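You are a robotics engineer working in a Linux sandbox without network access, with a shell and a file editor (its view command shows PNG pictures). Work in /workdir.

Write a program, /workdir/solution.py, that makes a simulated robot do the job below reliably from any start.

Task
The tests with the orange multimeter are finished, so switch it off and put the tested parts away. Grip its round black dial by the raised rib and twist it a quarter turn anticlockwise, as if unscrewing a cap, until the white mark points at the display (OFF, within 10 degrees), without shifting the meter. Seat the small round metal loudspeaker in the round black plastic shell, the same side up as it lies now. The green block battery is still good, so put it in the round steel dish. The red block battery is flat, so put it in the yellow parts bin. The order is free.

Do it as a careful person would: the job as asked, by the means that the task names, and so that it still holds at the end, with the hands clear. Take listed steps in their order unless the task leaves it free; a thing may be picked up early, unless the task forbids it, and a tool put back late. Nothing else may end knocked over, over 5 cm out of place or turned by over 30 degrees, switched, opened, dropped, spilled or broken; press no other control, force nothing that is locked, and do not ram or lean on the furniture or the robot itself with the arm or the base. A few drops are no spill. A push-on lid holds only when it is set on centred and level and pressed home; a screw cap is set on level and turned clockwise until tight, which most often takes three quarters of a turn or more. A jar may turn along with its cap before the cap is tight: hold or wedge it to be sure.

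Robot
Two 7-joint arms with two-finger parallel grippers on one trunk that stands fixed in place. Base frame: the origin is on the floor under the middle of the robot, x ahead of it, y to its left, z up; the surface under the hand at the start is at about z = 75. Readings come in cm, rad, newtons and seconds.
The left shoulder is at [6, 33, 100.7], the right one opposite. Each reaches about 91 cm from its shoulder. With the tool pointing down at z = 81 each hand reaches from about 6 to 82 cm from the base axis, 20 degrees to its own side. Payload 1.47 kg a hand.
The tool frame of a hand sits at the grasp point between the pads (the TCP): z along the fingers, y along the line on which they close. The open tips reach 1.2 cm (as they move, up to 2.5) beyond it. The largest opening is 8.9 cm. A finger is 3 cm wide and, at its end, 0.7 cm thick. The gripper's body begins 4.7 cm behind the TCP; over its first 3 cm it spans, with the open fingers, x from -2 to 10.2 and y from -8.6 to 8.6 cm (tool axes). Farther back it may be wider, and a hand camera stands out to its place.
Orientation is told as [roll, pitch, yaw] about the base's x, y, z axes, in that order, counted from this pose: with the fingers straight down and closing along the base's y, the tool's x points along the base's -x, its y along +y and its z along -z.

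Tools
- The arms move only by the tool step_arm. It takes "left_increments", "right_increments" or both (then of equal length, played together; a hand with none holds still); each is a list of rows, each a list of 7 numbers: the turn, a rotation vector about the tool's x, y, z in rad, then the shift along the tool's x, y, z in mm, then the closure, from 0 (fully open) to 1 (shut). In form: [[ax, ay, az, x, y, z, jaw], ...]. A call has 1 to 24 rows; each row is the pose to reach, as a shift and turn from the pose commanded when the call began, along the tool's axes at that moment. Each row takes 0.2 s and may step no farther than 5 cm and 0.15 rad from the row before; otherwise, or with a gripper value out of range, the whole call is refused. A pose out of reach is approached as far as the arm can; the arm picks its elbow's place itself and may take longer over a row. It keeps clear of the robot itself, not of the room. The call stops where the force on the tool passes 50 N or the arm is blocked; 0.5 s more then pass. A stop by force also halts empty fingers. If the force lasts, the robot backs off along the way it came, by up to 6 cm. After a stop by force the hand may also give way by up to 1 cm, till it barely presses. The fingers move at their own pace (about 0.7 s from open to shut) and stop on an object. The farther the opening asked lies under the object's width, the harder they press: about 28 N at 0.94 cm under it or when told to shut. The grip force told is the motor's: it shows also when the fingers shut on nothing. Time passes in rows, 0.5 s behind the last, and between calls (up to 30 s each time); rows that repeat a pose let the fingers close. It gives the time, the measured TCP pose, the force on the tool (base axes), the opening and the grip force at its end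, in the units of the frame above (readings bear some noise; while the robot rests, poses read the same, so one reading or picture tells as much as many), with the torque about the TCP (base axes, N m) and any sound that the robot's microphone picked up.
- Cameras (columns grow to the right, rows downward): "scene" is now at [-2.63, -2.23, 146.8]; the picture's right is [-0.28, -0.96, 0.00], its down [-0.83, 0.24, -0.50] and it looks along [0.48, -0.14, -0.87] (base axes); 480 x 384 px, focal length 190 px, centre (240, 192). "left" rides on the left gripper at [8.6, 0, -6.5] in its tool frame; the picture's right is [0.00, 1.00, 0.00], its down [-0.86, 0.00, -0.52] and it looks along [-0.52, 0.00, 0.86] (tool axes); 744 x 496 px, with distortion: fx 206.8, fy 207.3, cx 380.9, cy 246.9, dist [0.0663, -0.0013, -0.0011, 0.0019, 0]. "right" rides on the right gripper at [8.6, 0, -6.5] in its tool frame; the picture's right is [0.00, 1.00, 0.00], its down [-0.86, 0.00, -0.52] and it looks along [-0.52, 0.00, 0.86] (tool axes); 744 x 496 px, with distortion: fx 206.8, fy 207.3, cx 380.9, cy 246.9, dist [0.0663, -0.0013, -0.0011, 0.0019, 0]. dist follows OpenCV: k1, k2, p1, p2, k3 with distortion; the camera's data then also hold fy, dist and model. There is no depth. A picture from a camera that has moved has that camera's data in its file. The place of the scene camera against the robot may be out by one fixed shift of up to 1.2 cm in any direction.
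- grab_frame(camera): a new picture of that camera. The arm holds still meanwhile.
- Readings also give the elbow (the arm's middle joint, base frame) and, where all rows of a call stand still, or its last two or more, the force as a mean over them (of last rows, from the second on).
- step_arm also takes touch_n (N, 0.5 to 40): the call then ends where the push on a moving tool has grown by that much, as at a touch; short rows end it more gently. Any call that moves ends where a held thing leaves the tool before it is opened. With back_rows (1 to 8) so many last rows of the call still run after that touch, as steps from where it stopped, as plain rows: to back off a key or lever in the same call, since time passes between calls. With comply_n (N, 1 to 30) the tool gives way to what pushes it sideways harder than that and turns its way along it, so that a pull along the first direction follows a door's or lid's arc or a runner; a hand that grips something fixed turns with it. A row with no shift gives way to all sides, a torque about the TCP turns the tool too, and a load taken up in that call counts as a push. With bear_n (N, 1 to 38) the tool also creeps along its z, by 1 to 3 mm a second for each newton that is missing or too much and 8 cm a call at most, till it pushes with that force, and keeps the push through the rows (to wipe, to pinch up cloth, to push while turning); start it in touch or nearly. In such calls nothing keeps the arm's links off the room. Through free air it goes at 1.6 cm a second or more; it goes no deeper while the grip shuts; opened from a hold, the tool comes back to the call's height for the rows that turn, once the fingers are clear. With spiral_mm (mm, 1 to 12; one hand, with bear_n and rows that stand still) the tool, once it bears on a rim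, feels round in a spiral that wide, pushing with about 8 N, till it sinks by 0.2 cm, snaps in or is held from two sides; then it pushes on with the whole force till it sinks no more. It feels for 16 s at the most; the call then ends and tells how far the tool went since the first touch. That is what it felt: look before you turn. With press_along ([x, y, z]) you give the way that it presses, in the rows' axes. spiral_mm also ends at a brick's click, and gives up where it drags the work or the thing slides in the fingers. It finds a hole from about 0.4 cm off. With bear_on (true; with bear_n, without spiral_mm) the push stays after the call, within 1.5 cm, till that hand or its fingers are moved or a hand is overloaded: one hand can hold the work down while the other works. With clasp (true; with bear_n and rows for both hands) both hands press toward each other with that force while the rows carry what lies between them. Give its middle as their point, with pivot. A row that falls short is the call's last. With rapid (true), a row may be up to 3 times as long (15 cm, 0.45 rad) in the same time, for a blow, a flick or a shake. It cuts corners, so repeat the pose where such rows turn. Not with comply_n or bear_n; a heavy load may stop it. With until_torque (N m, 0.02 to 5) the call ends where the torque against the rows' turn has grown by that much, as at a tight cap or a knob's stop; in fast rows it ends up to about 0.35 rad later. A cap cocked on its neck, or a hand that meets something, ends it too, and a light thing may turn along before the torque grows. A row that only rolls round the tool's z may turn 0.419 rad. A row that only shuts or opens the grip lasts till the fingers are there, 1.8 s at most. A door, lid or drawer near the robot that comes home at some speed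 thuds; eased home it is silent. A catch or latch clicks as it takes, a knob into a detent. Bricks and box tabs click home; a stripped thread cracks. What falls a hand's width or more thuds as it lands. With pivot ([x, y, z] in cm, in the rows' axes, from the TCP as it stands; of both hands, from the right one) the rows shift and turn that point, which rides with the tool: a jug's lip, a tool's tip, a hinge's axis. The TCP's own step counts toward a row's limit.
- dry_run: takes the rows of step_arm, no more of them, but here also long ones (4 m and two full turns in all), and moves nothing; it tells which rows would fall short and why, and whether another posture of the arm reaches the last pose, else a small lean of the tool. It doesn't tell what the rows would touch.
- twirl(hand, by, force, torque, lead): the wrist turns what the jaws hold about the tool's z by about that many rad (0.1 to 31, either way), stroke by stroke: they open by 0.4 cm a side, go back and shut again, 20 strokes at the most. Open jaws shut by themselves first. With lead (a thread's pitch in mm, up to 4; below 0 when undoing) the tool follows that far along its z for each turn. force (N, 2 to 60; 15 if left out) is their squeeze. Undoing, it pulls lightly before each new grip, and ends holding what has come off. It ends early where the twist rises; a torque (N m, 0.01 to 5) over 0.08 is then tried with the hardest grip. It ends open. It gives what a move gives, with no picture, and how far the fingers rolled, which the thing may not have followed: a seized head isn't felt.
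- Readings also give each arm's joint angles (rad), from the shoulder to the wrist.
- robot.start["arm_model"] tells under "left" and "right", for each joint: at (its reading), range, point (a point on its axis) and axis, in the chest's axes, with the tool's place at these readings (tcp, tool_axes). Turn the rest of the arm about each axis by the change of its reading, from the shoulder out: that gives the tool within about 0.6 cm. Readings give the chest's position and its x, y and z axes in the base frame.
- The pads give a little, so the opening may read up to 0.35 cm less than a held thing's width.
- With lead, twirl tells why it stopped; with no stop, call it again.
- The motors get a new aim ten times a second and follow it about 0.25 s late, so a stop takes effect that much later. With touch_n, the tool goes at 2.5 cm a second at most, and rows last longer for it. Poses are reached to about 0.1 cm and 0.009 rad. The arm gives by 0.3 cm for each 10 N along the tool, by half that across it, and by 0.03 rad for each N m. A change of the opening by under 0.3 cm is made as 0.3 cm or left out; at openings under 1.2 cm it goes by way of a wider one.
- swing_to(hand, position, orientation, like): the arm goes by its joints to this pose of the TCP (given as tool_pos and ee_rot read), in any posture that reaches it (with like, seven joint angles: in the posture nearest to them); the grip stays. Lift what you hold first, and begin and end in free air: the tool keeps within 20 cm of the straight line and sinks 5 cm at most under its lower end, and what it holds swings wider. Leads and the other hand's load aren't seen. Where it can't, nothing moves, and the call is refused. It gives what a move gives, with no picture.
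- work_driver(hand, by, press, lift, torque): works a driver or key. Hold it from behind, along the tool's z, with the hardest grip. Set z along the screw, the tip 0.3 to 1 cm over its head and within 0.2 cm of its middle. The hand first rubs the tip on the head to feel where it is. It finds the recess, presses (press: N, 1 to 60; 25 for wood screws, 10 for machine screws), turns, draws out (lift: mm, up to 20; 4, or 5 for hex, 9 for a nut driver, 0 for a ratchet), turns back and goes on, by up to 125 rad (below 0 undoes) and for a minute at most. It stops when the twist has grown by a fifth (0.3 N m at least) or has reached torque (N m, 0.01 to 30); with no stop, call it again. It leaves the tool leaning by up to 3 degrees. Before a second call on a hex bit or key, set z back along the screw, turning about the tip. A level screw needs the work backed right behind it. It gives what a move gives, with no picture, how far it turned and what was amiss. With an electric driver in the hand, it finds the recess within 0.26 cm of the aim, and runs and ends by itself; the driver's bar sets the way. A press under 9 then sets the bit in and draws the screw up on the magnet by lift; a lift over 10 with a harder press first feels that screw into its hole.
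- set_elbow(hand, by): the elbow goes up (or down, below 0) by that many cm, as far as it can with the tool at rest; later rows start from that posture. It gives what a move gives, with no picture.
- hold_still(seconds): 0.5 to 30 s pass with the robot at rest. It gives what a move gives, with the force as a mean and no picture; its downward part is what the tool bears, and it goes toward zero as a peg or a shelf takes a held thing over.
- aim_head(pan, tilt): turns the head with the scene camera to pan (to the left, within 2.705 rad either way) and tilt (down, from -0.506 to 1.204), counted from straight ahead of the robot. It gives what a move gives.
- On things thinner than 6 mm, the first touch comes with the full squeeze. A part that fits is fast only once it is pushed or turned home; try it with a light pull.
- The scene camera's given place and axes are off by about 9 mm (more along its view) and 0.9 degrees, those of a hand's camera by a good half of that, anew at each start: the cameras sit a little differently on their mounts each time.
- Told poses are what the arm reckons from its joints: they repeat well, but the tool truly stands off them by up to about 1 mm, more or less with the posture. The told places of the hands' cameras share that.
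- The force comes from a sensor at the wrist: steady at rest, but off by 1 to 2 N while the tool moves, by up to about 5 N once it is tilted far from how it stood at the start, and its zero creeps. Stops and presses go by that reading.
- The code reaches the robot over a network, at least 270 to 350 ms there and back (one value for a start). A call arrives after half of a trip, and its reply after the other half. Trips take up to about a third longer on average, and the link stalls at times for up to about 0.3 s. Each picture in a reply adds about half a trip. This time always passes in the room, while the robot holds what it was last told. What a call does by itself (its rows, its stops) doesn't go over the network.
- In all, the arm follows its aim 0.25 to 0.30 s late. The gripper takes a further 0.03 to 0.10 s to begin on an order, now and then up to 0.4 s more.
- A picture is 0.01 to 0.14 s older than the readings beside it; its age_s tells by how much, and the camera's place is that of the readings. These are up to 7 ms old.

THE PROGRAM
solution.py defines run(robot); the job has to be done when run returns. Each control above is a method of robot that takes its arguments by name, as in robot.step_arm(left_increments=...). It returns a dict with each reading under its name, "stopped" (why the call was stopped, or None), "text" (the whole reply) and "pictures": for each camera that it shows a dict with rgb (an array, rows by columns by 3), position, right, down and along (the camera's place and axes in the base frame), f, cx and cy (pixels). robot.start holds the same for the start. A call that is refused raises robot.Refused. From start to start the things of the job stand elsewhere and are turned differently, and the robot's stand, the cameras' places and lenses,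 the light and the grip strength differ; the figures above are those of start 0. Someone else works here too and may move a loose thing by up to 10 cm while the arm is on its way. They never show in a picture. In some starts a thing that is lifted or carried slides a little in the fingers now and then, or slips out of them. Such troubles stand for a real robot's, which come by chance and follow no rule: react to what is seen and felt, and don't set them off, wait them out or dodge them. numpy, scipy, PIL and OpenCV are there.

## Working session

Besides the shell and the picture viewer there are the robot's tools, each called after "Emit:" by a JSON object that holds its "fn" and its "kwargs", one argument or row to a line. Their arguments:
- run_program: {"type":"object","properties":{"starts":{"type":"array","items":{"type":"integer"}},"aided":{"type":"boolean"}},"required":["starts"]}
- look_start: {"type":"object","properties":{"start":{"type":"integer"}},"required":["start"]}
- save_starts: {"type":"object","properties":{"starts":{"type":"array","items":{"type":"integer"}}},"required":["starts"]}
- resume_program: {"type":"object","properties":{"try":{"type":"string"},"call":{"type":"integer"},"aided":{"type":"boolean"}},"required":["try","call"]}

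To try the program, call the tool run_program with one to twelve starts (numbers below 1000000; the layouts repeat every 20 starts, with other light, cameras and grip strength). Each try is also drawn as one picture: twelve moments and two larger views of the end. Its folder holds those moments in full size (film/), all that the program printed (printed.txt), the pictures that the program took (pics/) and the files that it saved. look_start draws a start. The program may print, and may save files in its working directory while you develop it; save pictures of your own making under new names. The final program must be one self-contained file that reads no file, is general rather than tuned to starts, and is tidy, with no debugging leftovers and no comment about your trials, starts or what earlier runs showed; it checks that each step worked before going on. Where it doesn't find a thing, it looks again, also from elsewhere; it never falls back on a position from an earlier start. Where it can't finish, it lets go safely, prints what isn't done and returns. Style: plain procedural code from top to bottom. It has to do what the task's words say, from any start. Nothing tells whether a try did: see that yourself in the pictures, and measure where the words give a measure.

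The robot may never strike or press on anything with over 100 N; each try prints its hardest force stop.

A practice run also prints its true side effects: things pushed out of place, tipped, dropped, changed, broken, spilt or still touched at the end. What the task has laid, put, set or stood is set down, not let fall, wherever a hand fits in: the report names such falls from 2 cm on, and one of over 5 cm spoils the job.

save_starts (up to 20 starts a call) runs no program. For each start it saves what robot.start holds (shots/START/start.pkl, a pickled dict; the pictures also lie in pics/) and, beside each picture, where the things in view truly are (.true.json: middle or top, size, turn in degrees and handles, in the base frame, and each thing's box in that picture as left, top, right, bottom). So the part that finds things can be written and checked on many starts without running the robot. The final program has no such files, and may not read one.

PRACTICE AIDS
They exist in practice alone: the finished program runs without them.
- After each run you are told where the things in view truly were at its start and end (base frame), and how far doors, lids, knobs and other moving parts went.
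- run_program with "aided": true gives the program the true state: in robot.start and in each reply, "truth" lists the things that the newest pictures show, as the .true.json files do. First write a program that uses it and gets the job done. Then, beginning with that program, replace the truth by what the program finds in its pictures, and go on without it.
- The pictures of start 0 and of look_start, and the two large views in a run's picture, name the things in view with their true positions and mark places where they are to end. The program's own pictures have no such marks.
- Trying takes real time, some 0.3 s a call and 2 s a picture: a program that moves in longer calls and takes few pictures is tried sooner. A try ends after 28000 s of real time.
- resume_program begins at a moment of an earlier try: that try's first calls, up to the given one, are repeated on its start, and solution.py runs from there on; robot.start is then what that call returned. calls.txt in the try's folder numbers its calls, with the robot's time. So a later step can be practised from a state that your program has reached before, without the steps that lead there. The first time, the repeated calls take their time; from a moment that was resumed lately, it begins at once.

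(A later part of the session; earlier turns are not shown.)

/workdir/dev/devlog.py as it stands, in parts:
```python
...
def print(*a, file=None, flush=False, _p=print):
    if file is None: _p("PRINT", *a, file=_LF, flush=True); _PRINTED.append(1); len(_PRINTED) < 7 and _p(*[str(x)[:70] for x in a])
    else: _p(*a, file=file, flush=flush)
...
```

```bash
sed -n 800,1200p /workdir/solution.py
```

```text
def locate(robot, hand, name, yaw=None):
    """Finds a thing afresh from straight above, and gives that view.

    If it is not where it was, the hand looks from other sides and then over the whole bench.
    """
    if yaw is None and name == "bin" and name in places:
        yaws = yaw_choices(hand, places[name][2] + np.pi / 2, np.pi)
        yaw = yaws[np.abs(yaws - state[hand]["pose"][5]).argmin()]
    yaw = state[hand]["pose"][5] if yaw is None else yaw
    misses = 0
    for _ in range(8):
        if name in places and misses % 3 < 2:
            expected = places[name][:2]
            view = look_down(robot, hand, name, yaw + np.pi * (misses % 3))
            if not sight(name, [view], expected, 13):
                misses += 1
            elif np.linalg.norm(places[name][:2] - expected) < 1.5:
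                return view
        elif misses < 5:
            survey(robot, hand)
            misses = 3 * (misses // 3 + 1)
    raise Trouble(WORDS[name] + " was not found")


def free_spot(robot, hand):
    """A patch of bare bench near the hand, well away from the bin."""
    pose = state[hand]["pose"]
    travel(robot, hand, upright((*pose[:2], max(pose[2], TRAVEL)), pose[5]))
    cell = 0.3
    grid = plane(pose, 0, 24, cell)
    light, yellow, red, green, clear = sample(look(robot, hand), grid, "light", "yellow", "red", "green", "clear")
    light = cv2.medianBlur(light, 3)
    ragged = ndimage.maximum_filter(light, 3) - ndimage.minimum_filter(light, 3) > 0.3
    busy = (clear < 0.99) | (light < -0.8) | ragged | (np.maximum(np.maximum(yellow, red), green) > 0.25)
    room = ndimage.distance_transform_edt(np.pad(~busy, 1))[1:-1, 1:-1] * cell
    for name in set(places) - {state[hand]["load"]}:
        room = np.minimum(room, edge_distance(name, grid) - (5 if name in ("bin", "bottle") else 0))
    score = np.minimum(room, 5) - 0.04 * np.linalg.norm(grid[..., :2] - pose[:2], axis=-1)
    best = np.unravel_index(score.argmax(), score.shape)
    if room[best] < 2.5:
        raise Trouble("there is no bare patch of bench in sight")
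    return grid[best][:2]


# ---------------------------------------------------------------- the dial

def inspect_dial(robot):
    """The directions in which the dial's mark and the display lie from the middle of the dial."""
    for turn in 0, 1.5, -1.5:
        view = locate(robot, "left", "dial", middle_yaw("left") + turn)
        directions = read_dial(view, places["dial"][:2])
        if directions is not None:
            return directions
    raise Trouble("the dial could not be read")


def twist_dial(robot, mark, by):
    """Grips the rib and turns it, pressing down so that the meter stays put on the bench."""
    hand, opening = "left", RIB_WIDTH + 1.3
    yaws = yaw_choices(hand, mark, np.pi)
    yaw = yaws[np.abs(yaws + by / 2 - middle_yaw(hand)).argmin()]
    grip = upright(at_height(places["dial"], DIAL_DISC + fingertip(opening)), yaw)
    set_jaws(robot, hand, opening)
    travel(robot, hand, raised(grip, 5.0))
    settle(robot, hand, raised(grip, 5.0))
    expected = places["dial"][:2]
    if sight("dial", [look(robot, hand)], expected, 12) and np.linalg.norm(places["dial"][:2] - expected) > 0.5:
        raise Trouble("the meter has been moved")
    if not move(robot, hand, raised(grip, 1.2), 0.5, touch_n=4):
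        settle(robot, hand, raised(grip, 1.2))
        move(robot, hand, raised(grip, -0.5), 0.15, touch_n=2)
    if abs(state[hand]["pose"][2] - grip[2]) > 0.35:
        raise Trouble("the fingers did not come down beside the rib")
    grip[2] = state[hand]["pose"][2] + 0.1
    move(robot, hand, grip)
    if abs(set_jaws(robot, hand, 0) - RIB_WIDTH) > 0.4:
        raise Trouble("the fingers did not close on the rib")
    shares = np.concatenate([np.zeros(5), np.linspace(0, 1, 18)[1:], np.ones(2)])
    follow(robot, hand, state[hand]["pose"] + np.outer(shares, [0, 0, 0, 0, 0, by]), bear_n=15)
    set_jaws(robot, hand, opening)
    rise(robot, hand, TRAVEL)


def switch_off(robot):
    """Tells whether the dial stands at OFF; if it does not, turns it there."""
    mark, display = inspect_dial(robot)
    if abs(wrapped(display - mark)) < np.radians(5):
        return True
    twist_dial(robot, mark, wrapped(display - mark))
    return False


# ---------------------------------------------------------------- the parts

def finger_pose(spot, angles, opening, tip_height, floor):
    """The pose with these angles whose fingertips stand around a spot, tip_height above its floor or just clear of it."""
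    axes = axes_of(np.array([0, 0, 0, *angles]))
    dip = 1.55 * abs(axes[2, 0]) + (opening / 2 + 0.7) * abs(axes[2, 1])
    between_pads = at_height(spot, floor + max(tip_height, dip + 0.3) - 0.5 * axes[2, 2])
    return np.append(between_pads - (fingertip(opening) - 0.5) * axes[:, 2], angles)


def plan_grip(robot, name):
    """The pose and the width of the best grip on a part. The hand leans away from whatever stands close by."""
    hand, place = "right", places[name]
    floor, pitches = floor_at(place), np.radians([0, 7, -7, 13, -13, 19, -19, 25, -25, 31, -31])
    if name == "speaker":
        ways = [(MAGNET_WIDTH, yaw_choices(hand, 0, np.pi / 12), [0], [0], 0)]
    else:
        ways = [(BATTERY_WIDTH, yaw_choices(hand, place[2], np.pi), np.radians([0, 6, -6, 12, -12]), [0, 0.8, -0.8], 0)]
        for skew in np.radians([0, 12, -12, 24, -24]):      # end to end, if need be over the corners
            ways.append((BATTERY_LENGTH * np.cos(skew) + BATTERY_WIDTH * abs(np.sin(skew)),
                         yaw_choices(hand, place[2] + np.pi / 2 + skew, np.pi), [0], [0, 0.5, -0.5],
                         (0.9 if name == "red" else 0.3) + 3.5 * abs(skew)))
    poses, widths, costs = [], [], []
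    for width, yaws, rolls, shifts, cost in ways:
        options = np.array(list(itertools.product(rolls, pitches, yaws, shifts)))
        batch = np.array([finger_pose(place[:2] + shift * unit(angles[2]), angles, width + SPARE_OPENING,
                                      0.8 if name == "speaker" else 0.45, floor) for *angles, shift in options])
        room = clearance(batch, hand_points(width + SPARE_OPENING), [name, "shell" if floor == SHELL_SEAT else None])
        cost += np.abs(options) @ [5, 1.5, 0, 0.6] + 4 * options[:, 1] ** 2 - 3 * np.minimum(room, 1.0)
        for tried in state["tried"]:
            cost += 1.5 * (np.linalg.norm(batch[:, :2] - tried[:2], axis=1) < 2) * (np.abs(np.sin(batch[:, 5] - tried[5])) < 0.5)
        poses.extend(batch)
        widths.extend([width] * len(batch))
        costs.extend(np.where(room > 0.1, cost, np.inf))
    best = best_pose(robot, hand, np.array(poses), np.array(costs))
    return poses[best], widths[best]


def underside(name):
    """Points around the foot of a part where it lies."""
    place = places[name]
    if name == "speaker":
        offsets = SPEAKER_RADIUS * unit(np.arange(12) * np.pi / 6)
    else:
        offsets = [along * BATTERY_LENGTH * unit(place[2]) + across * BATTERY_WIDTH * unit(place[2] + np.pi / 2)
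                   for along in (-0.5, 0, 0.5) for across in (-0.5, 0.5)]
    return np.array([at_height(place[:2] + offset, floor_at(place)) for offset in offsets])


def pick_up(robot, name):
    """Grips a part, after a last look from just above it, and notes how it sits in the hand."""
    hand = "right"
    grip, width = plan_grip(robot, name)
    state["tried"].append(grip)
    set_jaws(robot, hand, width + SPARE_OPENING)
    travel(robot, hand, raised(grip, 6.0))
    planned_for = places[name]
    if not sight(name, [look(robot, hand)], planned_for[:2], 12):
        print("The last look did not show", WORDS[name])
    change = places[name] - planned_for
    if np.linalg.norm(change[:2]) > 1.6 or abs(np.sin(change[2])) > 0.3:
        state["tried"].clear()
        raise Trouble(WORDS[name] + " has been moved")
    places[name] = planned_for
    state["handled"].add(name)
    if not move(robot, hand, raised(grip, 2.0), 0.5, touch_n=4):
        settle(robot, hand, raised(grip, 2.0))
        move(robot, hand, raised(grip, -0.1), 0.2, touch_n=2.5)
    if state[hand]["pose"][2] - grip[2] > 0.85:
        raise Trouble("the fingers met something before they were around " + WORDS[name])
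    settle(robot, hand, raised(grip, state[hand]["pose"][2] + 0.12 - grip[2]))
    closed_to = set_jaws(robot, hand, 0)
    if min(abs(closed_to - side) for side in ([width] if name == "speaker" else [width, BATTERY_THICKNESS, BATTERY_LENGTH])) > 0.4:
        set_jaws(robot, hand, width + SPARE_OPENING)
        raise Trouble("the fingers did not close properly on " + WORDS[name])
    pose = state[hand]["pose"]
    state[hand]["load"], state["grip"] = name, pose
    state["underside"] = (underside(name) - pose[:3]) @ axes_of(pose)
    state["regrip"] = name == "red" and closed_to > 3.5     # held end to end, it makes the hand too wide for the bin
    state["tried"].clear()
    rise(robot, hand, pose[2] + 3)


def plan_release(robot, spot):
    """The pose at which the part in the hand rests on a spot, as level as the room there allows."""
    hand, name, within = "right", state["right"]["load"], container_at(spot)
    if within == "bin":
        yaws, shifts = yaw_choices(hand, places["bin"][2], np.pi), [-1.5, 0.5, 2.5, 4.5]
    else:
        yaws, shifts = yaw_choices(hand, state[hand]["pose"][5], np.pi / 12), [0]
    lean = state["grip"][3:5]
    poses = np.array([[*(spot + shift * unit(yaw)), 0, *(share * lean), yaw]
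                      for share in ([1] if name == "speaker" else [1, 0.6, 0.3, 0]) for yaw in yaws for shift in shifts])
    foot = state["underside"] @ axes_of(poses).transpose(0, 2, 1)
    if within != "bin":
        poses[:, :2] -= foot[..., :2].mean(1)
    poses[:, 2] = TABLE + floor_at(spot) - foot[..., 2].min(1)
    shape = hand_points(state["reply"][hand + "_opening"] + RELEASE_OPENING)
    room = clearance(poses, np.concatenate([shape - [1.2, 0, 0], shape + [1.2, 0, 0]]), [name, "shell" if within == "shell" else None])
    costs = 2 * np.linalg.norm(poses[:, 3:5] - lean, axis=1) + 0.03 * np.linalg.norm(poses[:, :2] - spot, axis=1)
    return poses[best_pose(robot, hand, poses, np.where(room > 0.1, costs - 3 * np.minimum(room, 1.0), np.inf))]


def middle_of_load():
    pose = state["right"]["pose"]
    return pose[:3] + axes_of(pose) @ state["underside"].mean(0)


def feel_for_seat(robot, rest):
    """Presses the loudspeaker lightly onto the shell, if need be feeling round on the rim. Tells whether it sank to its rest."""
    hand = "right"
    for options in {"comply_n": 1}, {"spiral_mm": 5}:
        pose = state[hand]["pose"]
        note(robot.step_arm(**rows_through(hand, np.tile(pose, (8, 1))), bear_n=5, press_along=(-axes_of(pose)[2]).tolist(), **options))
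        if state[hand]["pose"][2] - rest[2] < 0.2:
            return True
    return False


def release(robot):
    set_jaws(robot, "right", state["reply"]["right_opening"] + RELEASE_OPENING)
    places[state["right"]["load"]][:2] = middle_of_load()[:2]
    state["right"]["load"] = None
    rise(robot, "right", TRAVEL)


def set_down(robot, spot):
    """Lowers the part in the hand onto a spot until it is felt to rest there, and lets go."""
    hand, name, within = "right", state["right"]["load"], container_at(spot)
    rest = plan_release(robot, spot)
    travel(robot, hand, raised(rest, 2.5))
    settle(robot, hand, raised(rest, 2.5))
    slide = speaker_slide(look(robot, hand), middle_of_load(), rest[5]) if within == "shell" else 0
    if abs(slide) > 0.35:
        state["underside"] -= np.append(slide * unit(rest[5]), 0) @ axes_of(rest)
        rest[:2] += slide * unit(rest[5])
        settle(robot, hand, raised(rest, 2.5))
    rests = move(robot, hand, raised(rest, -1.0), 0.15, touch_n=2.5)
    too_high = state[hand]["pose"][2] - rest[2]
    if within == "shell":
        rests = rests and too_high > -0.5 and (too_high < 0.3 or feel_for_seat(robot, rest))
    elif within:
        rests = rests and too_high < 1.6
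    if not holding(hand):
        raise Trouble(WORDS[name] + " has slipped out of the hand")
    if not rests:
        state["regrip"] = True
        raise Trouble(WORDS[name] + " did not come to rest where it should")
    release(robot)


def set_aside(robot):
    set_down(robot, free_spot(robot, "right"))


def at_home(robot, name):
    """Looks at a part from above and tells whether it lies where it belongs."""
    home = HOMES[name]
    view = locate(robot, "right", name)
    if bin_has_moved(view):
        locate(robot, "right", "bin")
    if edge_distance(home, places[name]) > 0:
        return False
    if name == "speaker":
        both_seen = sight(home, [view], places[name][:2], 13) and sight(name, [view], places[name][:2], 1)
        return both_seen and np.linalg.norm(places[name][:2] - places[home][:2]) < 0.25
    locate(robot, "right", home)
    return edge_distance(home, places[name]) < -1


def put_away(robot, name):
    """Tells whether a part is where it belongs; if it is not, takes it there."""
    hand, home = "right", HOMES[name]
    if not state[hand]["load"]:
        for needed in home, "bin":
            if needed not in places:
                locate(robot, hand, needed)
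        if at_home(robot, name):
            return True
        pick_up(robot, name)
    if state["regrip"]:
        set_aside(robot)
    else:
        locate(robot, hand, home, None if home == "bin" else plan_release(robot, places[home][:2])[5])
        set_down(robot, places[home][:2])
    return False


# ---------------------------------------------------------------- the job

def recover(robot, hand):
    """Backs the hand straight up out of trouble. It keeps a part that it still holds."""
    load = state[hand]["load"]
    if load:
        set_jaws(robot, hand, 0)
        if not holding(hand):
            places[load][:2], state[hand]["load"] = middle_of_load()[:2], None
    elif state[hand]["opening"] == 0:
        set_jaws(robot, hand, state["reply"][hand + "_opening"] + RELEASE_OPENING)
    rise(robot, hand, state[hand]["pose"][2] + 3 if state[hand]["load"] else TRAVEL)


def let_go(robot):
    """Frees the right hand of a part that could not be put away: on a bare patch, or else on whatever lies below."""
    if safely(set_aside, robot) is None:
        recover(robot, "right")
    if state["right"]["load"]:
        pose = state["right"]["pose"]
        move(robot, "right", raised(pose, TABLE - pose[2]), 0.3, touch_n=2.5)
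        release(robot)


def take_stock(robot):
    """Finds the things on the right hand's side, and most exactly the bin, which every move has to keep clear of."""
    survey(robot, "right")
    locate(robot, "right", "bin")
    return True


def safely(step, robot, *arguments):
    """Whether a step found its work done, or None if it ran into trouble."""
    try:
        return bool(step(robot, *arguments))
    except (Trouble, robot.Refused) as trouble:
        print("Trouble:", trouble)
        return None


def work_at(robot, hand, step, *arguments):
    """Repeats a step until it finds its work done, and tells whether it did. The hand ends empty and clear."""
    troubles = 0
    for _ in range(MOST_TRIES):
        done = safely(step, robot, *arguments)
        if done:
            return True
        if done is None:
            safely(recover, robot, hand)
            troubles += 1
            if step is put_away and troubles % 3 == 0 and not state[hand]["load"]:
                safely(take_stock, robot)
    if state[hand]["load"]:
        safely(let_go, robot)
    return False


def run(robot):
    places.clear()
    state["tried"], state["handled"] = [], set()
    for hand in "left", "right":
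        state[hand] = {"pose": np.zeros(6), "opening": FULL_OPENING, "load": None, "surveys": 0, "mount": np.zeros(6), "tint": 1.0,
                       "wrist_sense": np.sign(robot.start["arm_model"][hand]["axis"][6][2])}
    note(robot.start)

    switched_off = work_at(robot, "left", switch_off)
    safely(travel, robot, "left", upright((36, 34, TABLE + 26), middle_yaw("left")))

    work_at(robot, "right", take_stock)
    done = {}
    for _ in range(2):      # the second round checks that nothing has been disturbed since
        for name in HOMES:
            done[name] = work_at(robot, "right", put_away, name)
    safely(rise, robot, "right", TABLE + 26)

    if not switched_off:
        print("Not done: the multimeter is not switched off.")
    for name, home in HOMES.items():
        if not done[name]:
            print(f"Not done: {WORDS[name]} is not in {WORDS[home]}.")
    if switched_off and all(done.values()):
        print("The multimeter is off and the parts are put away.")
```

```bash
cd /workdir && python3 - <<'E'
import ast,re
src=open('solution.py').read()
t=ast.parse(src)
defs=set()
for n in t.body:
    if isinstance(n,(ast.FunctionDef,ast.ClassDef)): defs.add(n.name)
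    elif isinstance(n,ast.Assign):
        for tg in n.targets:
            for x in ast.walk(tg):
                if isinstance(x,ast.Name): defs.add(x.id)
    elif isinstance(n,(ast.Import,ast.ImportFrom)):
        for a in n.names: defs.add(a.asname or a.name)
loads={x.id for x in ast.walk(t) if isinstance(x,ast.Name) and isinstance(x.ctx,ast.Load)}
print("unused top-level:",defs-loads)
for f in ast.walk(t):
    if isinstance(f,ast.FunctionDef):
        st={x.id for x in ast.walk(f) if isinstance(x,ast.Name) and isinstance(x.ctx,ast.Store)}|{a.arg for a in f.args.args}
        ld={x.id for x in ast.walk(f) if isinstance(x,ast.Name) and isinstance(x.ctx,ast.Load)}
        u=st-ld-{'_'}
        if u: print(f.name,u)
print(re.findall(r'.*(?:open\(|truth|pickle|imwrite|savez|sleep|devlog).*',src))
print(max(map(len,src.splitlines())))
E
md5sum solution.py
```

```text
unused top-level: {'run'}
[]
136
3946c42a61842bd95f2c2de25f7cfcba  solution.py
```

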